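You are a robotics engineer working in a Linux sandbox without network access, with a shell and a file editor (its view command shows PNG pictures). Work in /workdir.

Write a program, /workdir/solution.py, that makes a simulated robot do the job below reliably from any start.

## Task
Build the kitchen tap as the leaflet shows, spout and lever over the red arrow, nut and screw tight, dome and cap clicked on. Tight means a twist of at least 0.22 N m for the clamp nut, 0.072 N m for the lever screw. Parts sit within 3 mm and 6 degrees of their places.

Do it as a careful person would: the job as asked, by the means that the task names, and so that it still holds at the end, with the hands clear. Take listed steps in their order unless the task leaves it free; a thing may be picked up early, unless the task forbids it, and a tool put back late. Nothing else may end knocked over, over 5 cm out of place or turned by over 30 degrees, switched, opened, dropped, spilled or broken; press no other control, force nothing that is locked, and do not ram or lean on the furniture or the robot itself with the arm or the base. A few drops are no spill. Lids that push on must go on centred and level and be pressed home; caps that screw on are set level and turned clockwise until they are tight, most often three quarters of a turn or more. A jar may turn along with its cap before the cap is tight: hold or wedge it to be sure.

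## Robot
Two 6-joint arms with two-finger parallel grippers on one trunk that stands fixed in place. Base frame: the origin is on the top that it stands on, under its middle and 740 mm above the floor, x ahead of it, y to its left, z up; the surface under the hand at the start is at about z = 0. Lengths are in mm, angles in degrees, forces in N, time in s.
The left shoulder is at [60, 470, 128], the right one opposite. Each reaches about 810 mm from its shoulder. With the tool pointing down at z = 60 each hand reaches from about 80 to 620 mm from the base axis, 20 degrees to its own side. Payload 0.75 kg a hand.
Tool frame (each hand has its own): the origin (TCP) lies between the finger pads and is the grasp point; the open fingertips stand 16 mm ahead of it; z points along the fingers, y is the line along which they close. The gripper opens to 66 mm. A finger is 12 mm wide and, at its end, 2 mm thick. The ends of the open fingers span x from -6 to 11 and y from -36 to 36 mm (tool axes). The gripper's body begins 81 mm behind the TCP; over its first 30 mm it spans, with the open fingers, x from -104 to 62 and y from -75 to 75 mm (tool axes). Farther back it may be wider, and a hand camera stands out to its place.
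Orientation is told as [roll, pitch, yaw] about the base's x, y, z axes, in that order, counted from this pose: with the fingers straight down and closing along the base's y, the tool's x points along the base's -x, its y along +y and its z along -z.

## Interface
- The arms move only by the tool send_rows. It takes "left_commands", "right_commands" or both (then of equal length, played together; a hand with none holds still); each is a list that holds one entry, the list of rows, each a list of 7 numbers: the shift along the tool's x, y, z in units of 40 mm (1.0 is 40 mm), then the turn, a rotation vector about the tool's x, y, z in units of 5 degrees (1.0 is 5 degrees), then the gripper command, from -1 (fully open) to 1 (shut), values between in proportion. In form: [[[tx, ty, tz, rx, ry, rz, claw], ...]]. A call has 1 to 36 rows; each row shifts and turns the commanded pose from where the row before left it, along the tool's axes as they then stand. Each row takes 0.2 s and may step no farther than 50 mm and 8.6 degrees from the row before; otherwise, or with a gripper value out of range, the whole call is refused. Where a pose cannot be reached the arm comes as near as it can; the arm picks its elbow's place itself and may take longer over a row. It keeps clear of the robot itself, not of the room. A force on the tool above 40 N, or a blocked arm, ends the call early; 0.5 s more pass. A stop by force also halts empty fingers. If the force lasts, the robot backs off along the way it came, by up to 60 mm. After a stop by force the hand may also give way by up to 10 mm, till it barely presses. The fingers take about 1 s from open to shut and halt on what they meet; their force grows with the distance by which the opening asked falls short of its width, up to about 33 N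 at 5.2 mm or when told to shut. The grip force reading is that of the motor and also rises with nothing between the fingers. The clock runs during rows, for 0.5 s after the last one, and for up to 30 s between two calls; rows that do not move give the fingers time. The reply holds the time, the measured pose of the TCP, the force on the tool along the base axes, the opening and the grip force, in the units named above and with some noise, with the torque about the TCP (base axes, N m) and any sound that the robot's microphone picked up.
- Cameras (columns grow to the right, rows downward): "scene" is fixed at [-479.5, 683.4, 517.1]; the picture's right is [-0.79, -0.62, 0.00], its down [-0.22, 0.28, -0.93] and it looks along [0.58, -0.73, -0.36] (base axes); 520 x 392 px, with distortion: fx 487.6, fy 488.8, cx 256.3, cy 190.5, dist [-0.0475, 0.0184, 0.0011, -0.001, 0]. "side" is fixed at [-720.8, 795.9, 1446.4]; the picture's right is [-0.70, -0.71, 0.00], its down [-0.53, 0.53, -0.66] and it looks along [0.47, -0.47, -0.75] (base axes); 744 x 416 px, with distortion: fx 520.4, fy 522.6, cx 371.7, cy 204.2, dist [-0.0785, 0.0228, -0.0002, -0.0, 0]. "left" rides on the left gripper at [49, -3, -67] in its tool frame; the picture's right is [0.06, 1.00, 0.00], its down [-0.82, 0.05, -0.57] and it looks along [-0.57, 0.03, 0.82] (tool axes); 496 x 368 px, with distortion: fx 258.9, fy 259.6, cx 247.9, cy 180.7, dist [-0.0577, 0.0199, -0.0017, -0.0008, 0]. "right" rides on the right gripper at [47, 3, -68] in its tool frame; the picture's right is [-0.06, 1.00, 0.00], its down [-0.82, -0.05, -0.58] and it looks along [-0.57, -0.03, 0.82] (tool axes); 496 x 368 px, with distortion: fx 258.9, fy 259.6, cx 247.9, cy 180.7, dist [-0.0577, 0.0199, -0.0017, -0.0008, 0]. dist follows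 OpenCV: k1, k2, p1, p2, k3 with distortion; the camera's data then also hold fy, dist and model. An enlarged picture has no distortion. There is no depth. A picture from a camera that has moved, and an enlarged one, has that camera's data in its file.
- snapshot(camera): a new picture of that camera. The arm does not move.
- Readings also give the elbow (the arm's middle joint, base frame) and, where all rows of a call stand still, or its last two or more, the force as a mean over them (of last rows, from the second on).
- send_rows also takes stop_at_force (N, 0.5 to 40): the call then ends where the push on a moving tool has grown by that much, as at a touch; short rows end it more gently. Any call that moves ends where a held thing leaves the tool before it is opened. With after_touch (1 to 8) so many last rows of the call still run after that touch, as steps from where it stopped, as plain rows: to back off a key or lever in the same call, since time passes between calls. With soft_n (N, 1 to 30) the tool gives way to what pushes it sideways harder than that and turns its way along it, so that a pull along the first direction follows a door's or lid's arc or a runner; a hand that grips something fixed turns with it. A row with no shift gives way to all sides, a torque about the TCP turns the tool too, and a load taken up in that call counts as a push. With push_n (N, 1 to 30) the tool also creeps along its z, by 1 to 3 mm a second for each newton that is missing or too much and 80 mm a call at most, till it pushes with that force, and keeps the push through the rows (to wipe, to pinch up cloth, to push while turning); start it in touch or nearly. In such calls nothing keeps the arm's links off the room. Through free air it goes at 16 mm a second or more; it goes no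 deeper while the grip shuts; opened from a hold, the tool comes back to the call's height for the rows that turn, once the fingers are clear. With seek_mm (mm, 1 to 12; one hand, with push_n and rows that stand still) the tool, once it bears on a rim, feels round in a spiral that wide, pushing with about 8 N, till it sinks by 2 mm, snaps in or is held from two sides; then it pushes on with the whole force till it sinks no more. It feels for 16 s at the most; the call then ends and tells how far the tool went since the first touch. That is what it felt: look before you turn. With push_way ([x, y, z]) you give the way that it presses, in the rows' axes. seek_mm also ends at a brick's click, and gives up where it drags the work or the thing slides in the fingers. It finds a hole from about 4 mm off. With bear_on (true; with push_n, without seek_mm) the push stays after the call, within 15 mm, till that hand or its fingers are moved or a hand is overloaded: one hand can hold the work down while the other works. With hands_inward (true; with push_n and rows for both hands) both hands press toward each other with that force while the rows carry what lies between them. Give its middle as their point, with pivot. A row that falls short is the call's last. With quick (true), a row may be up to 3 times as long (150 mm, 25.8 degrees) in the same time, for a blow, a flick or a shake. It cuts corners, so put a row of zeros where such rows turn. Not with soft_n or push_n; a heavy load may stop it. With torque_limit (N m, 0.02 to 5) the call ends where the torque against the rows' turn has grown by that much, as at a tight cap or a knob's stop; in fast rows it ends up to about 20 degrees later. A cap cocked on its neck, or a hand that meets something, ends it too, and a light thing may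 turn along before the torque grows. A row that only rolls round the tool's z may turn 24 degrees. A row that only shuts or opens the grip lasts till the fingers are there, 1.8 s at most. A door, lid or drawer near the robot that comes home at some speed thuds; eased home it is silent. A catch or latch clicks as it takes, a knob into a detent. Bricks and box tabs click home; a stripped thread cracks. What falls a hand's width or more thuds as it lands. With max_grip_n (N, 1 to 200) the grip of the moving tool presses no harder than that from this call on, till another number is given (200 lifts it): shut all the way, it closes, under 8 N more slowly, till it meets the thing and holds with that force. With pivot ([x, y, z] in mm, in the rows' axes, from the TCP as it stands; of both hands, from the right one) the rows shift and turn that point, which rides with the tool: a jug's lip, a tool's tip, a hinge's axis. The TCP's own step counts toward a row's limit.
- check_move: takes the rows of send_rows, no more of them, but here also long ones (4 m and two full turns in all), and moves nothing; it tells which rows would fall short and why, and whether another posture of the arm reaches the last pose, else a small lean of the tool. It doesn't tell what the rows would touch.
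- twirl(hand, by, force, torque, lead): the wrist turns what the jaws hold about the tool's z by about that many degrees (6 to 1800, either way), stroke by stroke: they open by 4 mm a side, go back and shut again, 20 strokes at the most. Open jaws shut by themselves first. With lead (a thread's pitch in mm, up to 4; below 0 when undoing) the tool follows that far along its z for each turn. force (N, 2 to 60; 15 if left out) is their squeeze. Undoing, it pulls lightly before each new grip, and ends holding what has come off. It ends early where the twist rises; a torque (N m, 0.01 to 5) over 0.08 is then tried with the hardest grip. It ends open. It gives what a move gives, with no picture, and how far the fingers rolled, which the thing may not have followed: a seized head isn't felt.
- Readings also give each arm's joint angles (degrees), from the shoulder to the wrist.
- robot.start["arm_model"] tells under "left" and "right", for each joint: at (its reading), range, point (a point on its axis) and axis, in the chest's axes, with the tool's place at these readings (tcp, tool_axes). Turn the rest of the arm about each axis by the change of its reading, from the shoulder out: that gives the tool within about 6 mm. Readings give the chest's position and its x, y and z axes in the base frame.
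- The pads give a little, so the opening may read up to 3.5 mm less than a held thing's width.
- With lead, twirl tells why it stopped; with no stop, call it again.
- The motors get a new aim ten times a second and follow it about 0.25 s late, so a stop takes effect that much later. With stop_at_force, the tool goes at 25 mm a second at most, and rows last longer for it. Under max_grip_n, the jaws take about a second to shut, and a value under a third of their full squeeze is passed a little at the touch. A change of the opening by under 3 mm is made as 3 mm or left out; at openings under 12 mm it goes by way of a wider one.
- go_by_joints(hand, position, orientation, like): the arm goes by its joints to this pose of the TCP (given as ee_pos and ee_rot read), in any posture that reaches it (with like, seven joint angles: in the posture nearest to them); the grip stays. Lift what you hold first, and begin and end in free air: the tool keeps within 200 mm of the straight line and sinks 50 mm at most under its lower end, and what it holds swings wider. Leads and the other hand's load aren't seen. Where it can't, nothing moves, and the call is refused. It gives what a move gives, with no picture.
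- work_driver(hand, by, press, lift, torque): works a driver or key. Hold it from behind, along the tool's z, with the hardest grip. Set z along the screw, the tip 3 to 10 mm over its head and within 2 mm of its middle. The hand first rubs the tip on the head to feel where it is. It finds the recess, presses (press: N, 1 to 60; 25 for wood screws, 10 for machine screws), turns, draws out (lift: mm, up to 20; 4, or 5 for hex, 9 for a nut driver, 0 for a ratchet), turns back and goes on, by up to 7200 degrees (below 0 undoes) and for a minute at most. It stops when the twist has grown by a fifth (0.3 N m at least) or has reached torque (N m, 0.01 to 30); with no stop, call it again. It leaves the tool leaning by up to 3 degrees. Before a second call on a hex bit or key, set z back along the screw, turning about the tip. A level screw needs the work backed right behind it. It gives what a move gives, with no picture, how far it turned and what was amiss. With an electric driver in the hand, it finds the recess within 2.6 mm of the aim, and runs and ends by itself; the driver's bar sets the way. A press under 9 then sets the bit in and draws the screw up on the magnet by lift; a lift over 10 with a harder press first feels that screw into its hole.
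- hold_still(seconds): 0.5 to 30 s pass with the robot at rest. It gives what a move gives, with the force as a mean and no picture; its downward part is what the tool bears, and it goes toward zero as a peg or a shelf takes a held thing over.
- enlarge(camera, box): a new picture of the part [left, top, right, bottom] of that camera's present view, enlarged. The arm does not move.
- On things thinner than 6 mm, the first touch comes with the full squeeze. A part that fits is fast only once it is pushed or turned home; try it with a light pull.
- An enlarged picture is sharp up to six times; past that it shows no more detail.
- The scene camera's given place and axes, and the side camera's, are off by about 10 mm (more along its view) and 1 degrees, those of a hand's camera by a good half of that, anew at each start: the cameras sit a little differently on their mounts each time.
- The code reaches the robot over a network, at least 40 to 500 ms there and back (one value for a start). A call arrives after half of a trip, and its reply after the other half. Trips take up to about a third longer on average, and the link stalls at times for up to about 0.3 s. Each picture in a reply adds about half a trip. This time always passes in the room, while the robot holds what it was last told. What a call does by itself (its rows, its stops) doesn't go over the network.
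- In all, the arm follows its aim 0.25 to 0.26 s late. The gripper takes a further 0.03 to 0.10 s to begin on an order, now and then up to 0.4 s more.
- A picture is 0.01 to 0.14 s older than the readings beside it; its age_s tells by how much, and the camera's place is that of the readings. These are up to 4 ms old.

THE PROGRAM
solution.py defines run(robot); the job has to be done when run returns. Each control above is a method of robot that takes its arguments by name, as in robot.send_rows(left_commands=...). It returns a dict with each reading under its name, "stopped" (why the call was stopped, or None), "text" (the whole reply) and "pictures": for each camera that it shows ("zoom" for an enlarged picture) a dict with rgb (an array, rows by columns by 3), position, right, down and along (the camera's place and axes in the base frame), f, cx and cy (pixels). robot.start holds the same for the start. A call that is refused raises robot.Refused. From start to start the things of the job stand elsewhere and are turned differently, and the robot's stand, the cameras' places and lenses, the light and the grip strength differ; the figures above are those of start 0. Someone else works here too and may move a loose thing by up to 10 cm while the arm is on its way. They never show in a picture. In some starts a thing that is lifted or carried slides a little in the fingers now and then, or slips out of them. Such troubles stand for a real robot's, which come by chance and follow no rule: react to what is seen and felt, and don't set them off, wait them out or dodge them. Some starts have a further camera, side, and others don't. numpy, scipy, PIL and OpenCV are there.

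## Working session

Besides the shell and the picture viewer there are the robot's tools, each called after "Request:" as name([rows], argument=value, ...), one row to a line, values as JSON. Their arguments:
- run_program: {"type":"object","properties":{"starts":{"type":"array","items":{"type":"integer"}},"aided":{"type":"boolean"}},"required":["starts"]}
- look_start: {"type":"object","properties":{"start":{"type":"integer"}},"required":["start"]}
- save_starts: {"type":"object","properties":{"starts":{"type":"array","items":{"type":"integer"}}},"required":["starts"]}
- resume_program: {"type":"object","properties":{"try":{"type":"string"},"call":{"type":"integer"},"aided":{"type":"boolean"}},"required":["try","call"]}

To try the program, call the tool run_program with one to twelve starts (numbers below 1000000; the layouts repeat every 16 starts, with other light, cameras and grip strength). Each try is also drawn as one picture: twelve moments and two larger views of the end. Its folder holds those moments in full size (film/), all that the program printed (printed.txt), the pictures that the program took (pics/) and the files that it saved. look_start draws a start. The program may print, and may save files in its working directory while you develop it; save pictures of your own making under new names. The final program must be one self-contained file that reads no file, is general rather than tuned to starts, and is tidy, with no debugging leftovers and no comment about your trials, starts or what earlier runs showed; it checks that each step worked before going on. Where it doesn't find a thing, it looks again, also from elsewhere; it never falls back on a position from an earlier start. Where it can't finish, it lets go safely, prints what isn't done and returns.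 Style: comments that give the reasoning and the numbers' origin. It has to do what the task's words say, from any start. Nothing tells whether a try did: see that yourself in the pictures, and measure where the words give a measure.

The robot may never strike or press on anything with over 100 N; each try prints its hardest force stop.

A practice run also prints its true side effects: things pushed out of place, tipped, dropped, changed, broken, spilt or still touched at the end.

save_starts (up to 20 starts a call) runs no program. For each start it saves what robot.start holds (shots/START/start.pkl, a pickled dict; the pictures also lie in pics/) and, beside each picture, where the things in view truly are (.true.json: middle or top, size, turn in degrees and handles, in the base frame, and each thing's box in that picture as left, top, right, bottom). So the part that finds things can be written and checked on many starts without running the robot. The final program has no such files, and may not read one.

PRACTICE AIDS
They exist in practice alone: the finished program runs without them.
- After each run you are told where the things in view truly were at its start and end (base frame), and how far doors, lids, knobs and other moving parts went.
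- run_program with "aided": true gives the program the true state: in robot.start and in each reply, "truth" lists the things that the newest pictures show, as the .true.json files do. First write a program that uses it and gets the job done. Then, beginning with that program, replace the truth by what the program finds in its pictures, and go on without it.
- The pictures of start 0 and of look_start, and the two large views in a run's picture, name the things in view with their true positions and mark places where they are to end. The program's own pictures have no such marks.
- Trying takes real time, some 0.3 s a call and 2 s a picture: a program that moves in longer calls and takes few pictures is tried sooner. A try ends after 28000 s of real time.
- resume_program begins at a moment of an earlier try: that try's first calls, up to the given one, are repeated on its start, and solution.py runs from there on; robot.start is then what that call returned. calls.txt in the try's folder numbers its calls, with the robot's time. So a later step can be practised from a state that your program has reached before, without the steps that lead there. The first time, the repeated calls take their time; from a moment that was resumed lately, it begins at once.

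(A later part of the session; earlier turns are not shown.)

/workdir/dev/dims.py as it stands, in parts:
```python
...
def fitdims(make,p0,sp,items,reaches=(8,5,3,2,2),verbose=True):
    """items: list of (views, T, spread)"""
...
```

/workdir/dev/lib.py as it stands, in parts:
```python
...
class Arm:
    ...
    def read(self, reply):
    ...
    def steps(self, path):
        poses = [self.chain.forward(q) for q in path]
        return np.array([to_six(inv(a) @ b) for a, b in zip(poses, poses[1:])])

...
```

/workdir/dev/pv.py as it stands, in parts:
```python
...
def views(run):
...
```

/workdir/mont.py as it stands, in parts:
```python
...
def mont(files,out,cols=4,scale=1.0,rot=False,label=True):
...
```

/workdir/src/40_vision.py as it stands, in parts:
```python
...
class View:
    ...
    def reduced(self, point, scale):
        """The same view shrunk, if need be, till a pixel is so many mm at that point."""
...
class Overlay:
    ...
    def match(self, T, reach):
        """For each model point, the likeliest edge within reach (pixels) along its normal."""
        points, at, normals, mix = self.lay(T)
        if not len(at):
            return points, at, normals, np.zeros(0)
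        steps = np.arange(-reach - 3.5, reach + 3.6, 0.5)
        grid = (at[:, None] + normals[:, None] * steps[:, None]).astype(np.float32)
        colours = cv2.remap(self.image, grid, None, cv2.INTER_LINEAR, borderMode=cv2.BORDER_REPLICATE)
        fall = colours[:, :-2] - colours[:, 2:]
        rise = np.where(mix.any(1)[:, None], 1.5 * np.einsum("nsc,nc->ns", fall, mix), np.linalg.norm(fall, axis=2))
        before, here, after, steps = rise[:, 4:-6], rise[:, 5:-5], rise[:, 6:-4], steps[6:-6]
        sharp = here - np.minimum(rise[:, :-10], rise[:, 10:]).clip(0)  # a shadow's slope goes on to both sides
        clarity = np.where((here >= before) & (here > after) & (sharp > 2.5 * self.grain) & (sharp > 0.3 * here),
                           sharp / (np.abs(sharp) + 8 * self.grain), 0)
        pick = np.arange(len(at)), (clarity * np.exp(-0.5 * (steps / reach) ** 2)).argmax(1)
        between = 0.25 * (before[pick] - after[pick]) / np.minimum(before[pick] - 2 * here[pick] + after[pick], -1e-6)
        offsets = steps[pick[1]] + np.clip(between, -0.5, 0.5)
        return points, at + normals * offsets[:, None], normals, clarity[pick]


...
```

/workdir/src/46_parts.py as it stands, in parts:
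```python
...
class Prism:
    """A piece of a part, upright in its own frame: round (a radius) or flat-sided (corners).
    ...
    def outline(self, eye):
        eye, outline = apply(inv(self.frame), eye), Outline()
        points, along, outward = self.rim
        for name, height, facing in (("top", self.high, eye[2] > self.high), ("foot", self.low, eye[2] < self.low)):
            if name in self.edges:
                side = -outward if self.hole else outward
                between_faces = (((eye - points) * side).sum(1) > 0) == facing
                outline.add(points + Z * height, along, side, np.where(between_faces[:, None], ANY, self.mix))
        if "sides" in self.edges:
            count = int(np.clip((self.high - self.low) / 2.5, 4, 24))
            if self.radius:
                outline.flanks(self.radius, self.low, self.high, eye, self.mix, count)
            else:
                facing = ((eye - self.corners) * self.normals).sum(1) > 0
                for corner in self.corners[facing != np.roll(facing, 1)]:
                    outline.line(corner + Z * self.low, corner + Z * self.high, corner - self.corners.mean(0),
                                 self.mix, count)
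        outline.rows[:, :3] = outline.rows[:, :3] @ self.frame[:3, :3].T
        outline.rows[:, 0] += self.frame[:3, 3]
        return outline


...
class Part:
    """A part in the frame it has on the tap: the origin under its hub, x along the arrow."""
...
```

```bash
cd /workdir && grep -h "twirl" runs/014_start16/trace.txt | cut -c1-420; grep -h RESULT runs/014_start16/trace.txt runs/015_start28/trace.txt | sed 's/  */ /g' | cut -c1-150; cd dev; python3 pv.py 015_start16 ../v/a.png 4 0.7 89 90 91 92 94r 96r 95r 93r
```

```text
 470.7  >> twirl fingers rolled: 266.0 | strokes: 5
 470.7  twirled [231.6  58.2 142.3] h-40.2 l178.5 65.8 [  68.12   18.06   81.95   -1.54   80.3  -146.25] [ 1.27 -2.83  2.49]
 561.5  >> twirl fingers rolled: 822.0 | strokes: 7 | stopped: the twist at the wrist rose to the torque asked for
 561.5  twirled [231.2  59.1 129. ] h-15.3 l178.1 65.8 [  68.28   18.53   83.84   -1.92   78.19 -121.05] [-1.56  4.04 -1.64]
 172.2 RESULT base ring [ 0.3 -0.5 49.6] h-148.1 l0.4 ([230.0, 59.0, 55.0], -60.0, 0, [50.0, 60.0]) 
 228.4 RESULT spout [ 1.6 -0.5 57.7] h-0.5 l0.3 ([230.0, 144.0, 101.0], 90.0, 2, [54.0, 147.0]) 
 273.9 RESULT slip ring [ 1.4 -0.4 106.5] h14.1 l2.3 ([230.0, 60.0, 109.0], 105.0, 2, [106.0, 113.0]) 
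 368.6 RESULT cartridge [-0.6 -1.7 91.5] h-1.8 l1.9 ([230.0, 59.0, 125.0], 91.0, 2, [91.0, 159.0]) 
 568.6 RESULT clamp nut [ -0. -1. 114.6] h121.2 l0.3 ([230.0, 60.0, 122.0], -134.0, 0, [115.0, 129.0]) 
 685.1 RESULT dome [ 0.9 -0.2 111.5] h-132.4 l0.1 ([230.0, 60.0, 124.0], -45.0, 0, [112.0, 136.0]) 
 733.6 RESULT lever [ -1.4 -0.6 142.8] h-0.6 l4.7 ([230.0, 93.0, 151.0], 91.0, 4, [138.0, 164.0]) 
 184.1 RESULT base ring [ 0.3 -0.5 49.7] h32.3 l0.4 ([280.0, 10.0, 55.0], 120.0, 0, [50.0, 60.0]) 
 240.9 RESULT spout [ 1.5 0.1 58. ] h-0.6 l0.1 ([281.0, 94.0, 101.0], 89.0, 2, [54.0, 147.0]) 
 295.9 RESULT slip ring [ 0.6 0.6 106.9] h31.2 l3.0 ([280.0, 10.0, 109.0], 120.0, 2, [106.0, 113.0]) 
 349.4 RESULT cartridge [-0.8 1.3 90.4] h1.2 l0.4 ([280.0, 8.0, 124.0], 90.0, 0, [91.0, 157.0]) 
 667.3 RESULT clamp nut [ 0.1 -0.6 117.8] h-80.5 l0.3 ([280.0, 10.0, 125.0], 25.0, 0, [118.0, 132.0]) 
 784.0 RESULT dome [ -0.5 -0.4 113. ] h-148.6 l0.4 ([280.0, 10.0, 127.0], -61.0, 0, [114.0, 139.0]) 
 865.2 RESULT lever [ 0. -0.5 144.2] h2.0 l3.1 ([279.0, 43.0, 151.0], 90.0, 4, [138.0, 164.0]) Traceback (most recent call last):
  File "/workdir/dev/pv.py", line 15, in <module>
    S,vs=views('runs/'+sys.argv[1]); ims=[]
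         ~~~~~^^^^^^^^^^^^^^^^^^^^^
  File "/workdir/dev/pv.py", line 4, in views
    S=pickle.load(open(run+'/state.pkl','rb')); L=pickle.load(open(run+'/log.pkl','rb'))
                  ~~~~^^^^^^^^^^^^^^^^^^^^^^^
FileNotFoundError: [Errno 2] No such file or directory: 'runs/015_start16/state.pkl'
```

View /workdir/v/a.png

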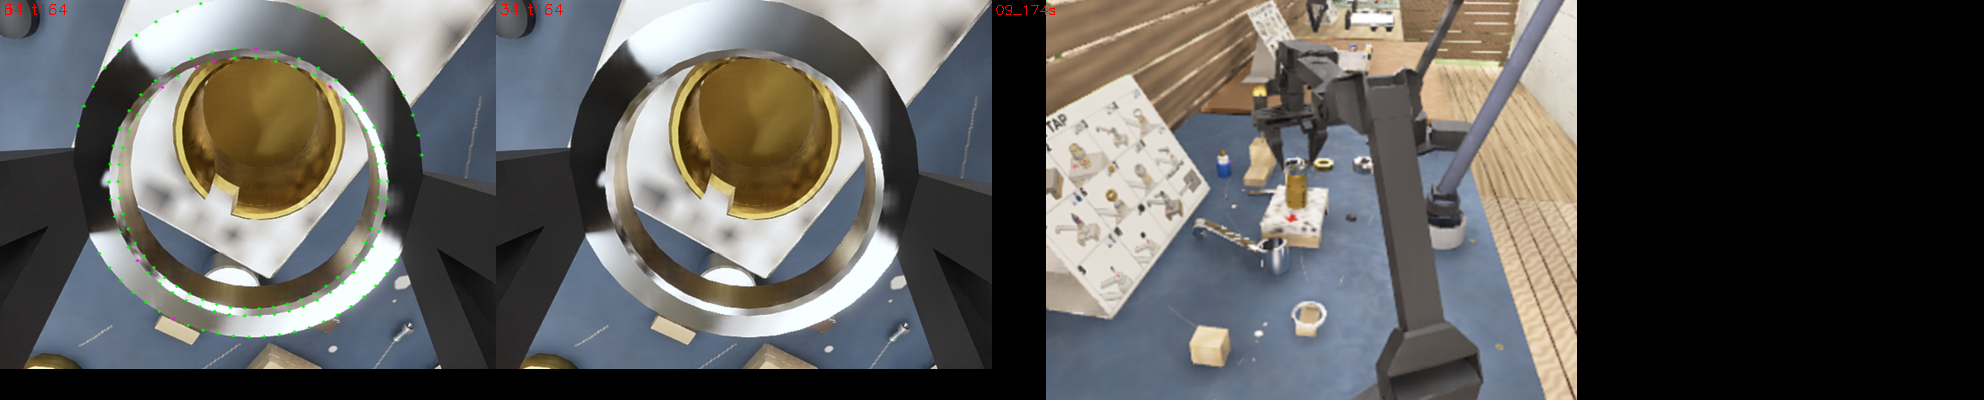

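```bash
cd /workdir && grep -n "fit v.*screw" runs/015_start16/trace.txt | sed 's/  */ /g' | cut -c1-100; python3 dev/pv.py 015_start16 v/a.png 3 0.9 89 90 91 92 94r 96r
```

```text
481: 653.0 fit v89 screw Fit([148.2 98.6 3.5] h174.9 l79.9 s0.65 n45)
483: 655.5 fit v90 screw Fit([148.2 98.1 2.2] h172.8 l79.8 s0.51 n35)
494: 666.5 fit v91 screw Fit([149.7 103.6 32.7] h168.6 l79.3 s0.40 n19)
496: 677.2 fit v92 screw Fit([228.2 61.6 200.7] h-75.2 l2.7 s0.60 n29)
526: 701.0 fit v97 screw Fit([229.6 62. 179.7] h-75.3 l3.1 s0.65 n31)
541: 712.4 fit v100 screw Fit([230.2 61. 182.2] h-74.6 l2.0 s0.67 n32)
562: 728.7 fit v103 screw Fit([230.1 63.7 181.2] h-75.0 l1.0 s0.55 n27)
583: 744.8 fit v106 screw Fit([231.5 60.4 182. ] h-74.7 l1.8 s0.60 n29)
602: 759.3 fit v109 screw Fit([230. 62.9 177. ] h-75.1 l3.1 s0.51 n26)
632: 792.1 fit v114 screw Fit([226.8 64.6 153.3] h-75.1 l1.0 s0.39 n26)
```

View /workdir/v/a.png

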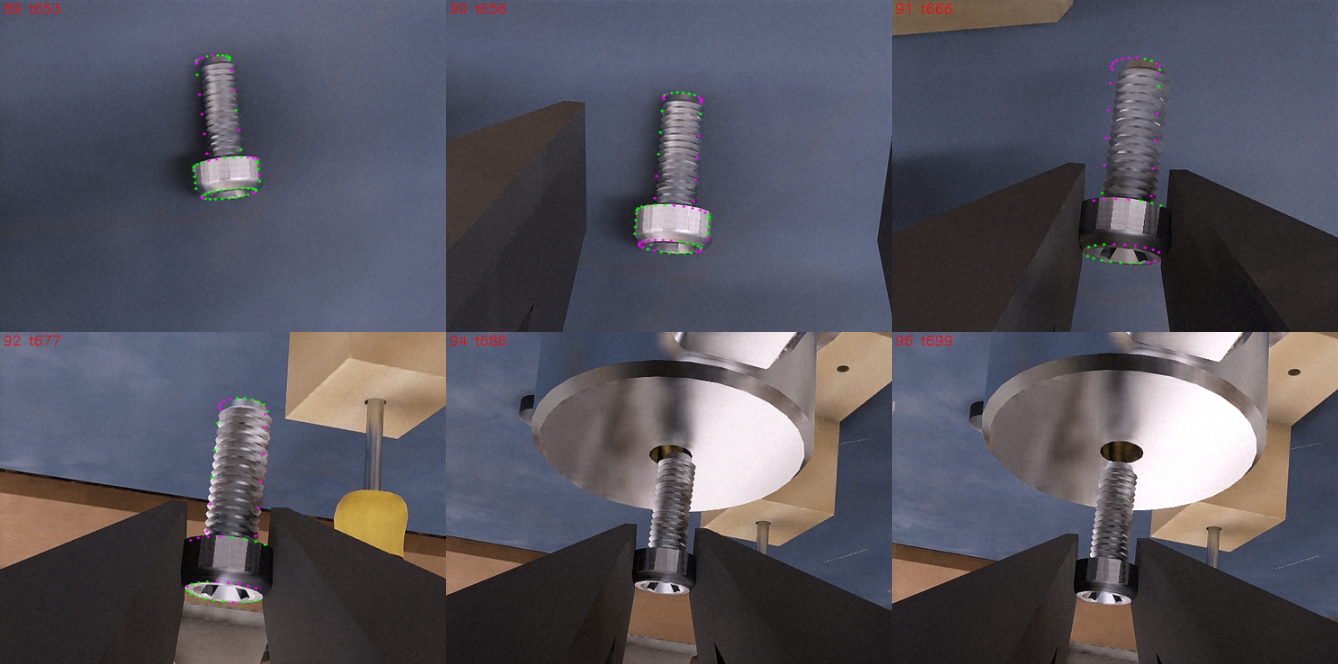

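```bash
cd /workdir && export OMP_NUM_THREADS=1 && python3 - <<'E'
import re
def sub(f,a,b):
    s=open(f).read(); assert a in s,(f,a); open(f,'w').write(s.replace(a,b))
sub('src/40_vision.py','''        grid = (at[:, None] + normals[:, None] * steps[:, None]).astype(np.float32)
        colours = cv2.remap(self.image, grid, None, cv2.INTER_LINEAR, borderMode=cv2.BORDER_REPLICATE)
''','''        lines, aside = at[:, None] + normals[:, None] * steps[:, None], normals[:, None, ::-1] * [1.4, -1.4]
        colours = np.mean([cv2.remap(self.image, (lines + k * aside).astype(np.float32), None, cv2.INTER_LINEAR,
                                     borderMode=cv2.BORDER_REPLICATE) for k in (-1, 0, 1)], 0)  # evens out a thread
''')
sub('src/46_parts.py','count = int(np.clip((self.high - self.low) / 2.5, 4, 24))','count = int(np.clip((self.high - self.low) / min(2.5, (self.radius or 9) / 2.5), 4, 24))')
E
cat > dev/ed.py <<'E'
def sub(f,a,b):
    f='/workdir/'+f; s=open(f).read(); assert s.count(a)==1,(f,a,s.count(a)); open(f,'w').write(s.replace(a,b))
E
python3 build.py dbg.py aid.py x2.py; cat > /tmp/d.py <<'E'
import sys; sys.path.insert(0,'/workdir/dev')
from pv import *; from dims import fitdims
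items=[]
for run in ('015_start16','015_start19'):
    S,vs=views('runs/'+run)
    for v in vs:
        for n,T,s,c in getattr(v,'fits',[]):
            if n=='screw' and s>0.39 and v.index!=114: items.append(([v.reduced(T[:3,3],0.16)],T,np.array([3,3,.01,1,1,1.])))
print(len(items))
def make(h,rt,top,rs,l1,rtip):
    return Part('screw',[Prism(4.3,0,h,'foot sides'),Prism(rt,h-.2,top,'top'),Prism(rs,l1,0,'sides'),Prism(rtip,-14,l1,'foot')],0,0,0,0)
x,Ts,ims=fitdims(make,[3,3.7,4,2.4,-13.3,1.9],[.01,.3,.3,.3,.01,.3],items,reaches=(4,3,2,2))
mont([cv2.resize(i,(372,276),interpolation=cv2.INTER_CUBIC) for i in ims[:4]+ims[-4:]],'v/a.png',4,1)
E
python3 /tmp/d.py | cut -c1-300 | head -3
```

```text
14
screw [  3.     3.57   4.17   2.49 -13.3    1.82] dpose [-0.08 -0.36  0.    0.68 -0.01 -0.23 -1.85 -0.16  0.    0.05 -0.02 -0.13  3.    0.22  0.   -0.05  0.15 -0.05  1.57  0.48  0.   -0.07 -0.06 -0.11 -0.4  -0.43  0.   -0.38 -0.19 -0.07  0.84 -0.41  0.
 -0.23  0.11 -0.11  0.77 -0.43  0.   -0.17  0.13 -0.13  0.84 -0.51  0.   -0.31  0.1  -0.09  0.01  1.73  0.   -0.17 -0.25 -0.03 -1.48 -0.17  0.    1.38  0.7  -0.36  0.79  0.24  0.    1.93 -0.31 -0.47
```

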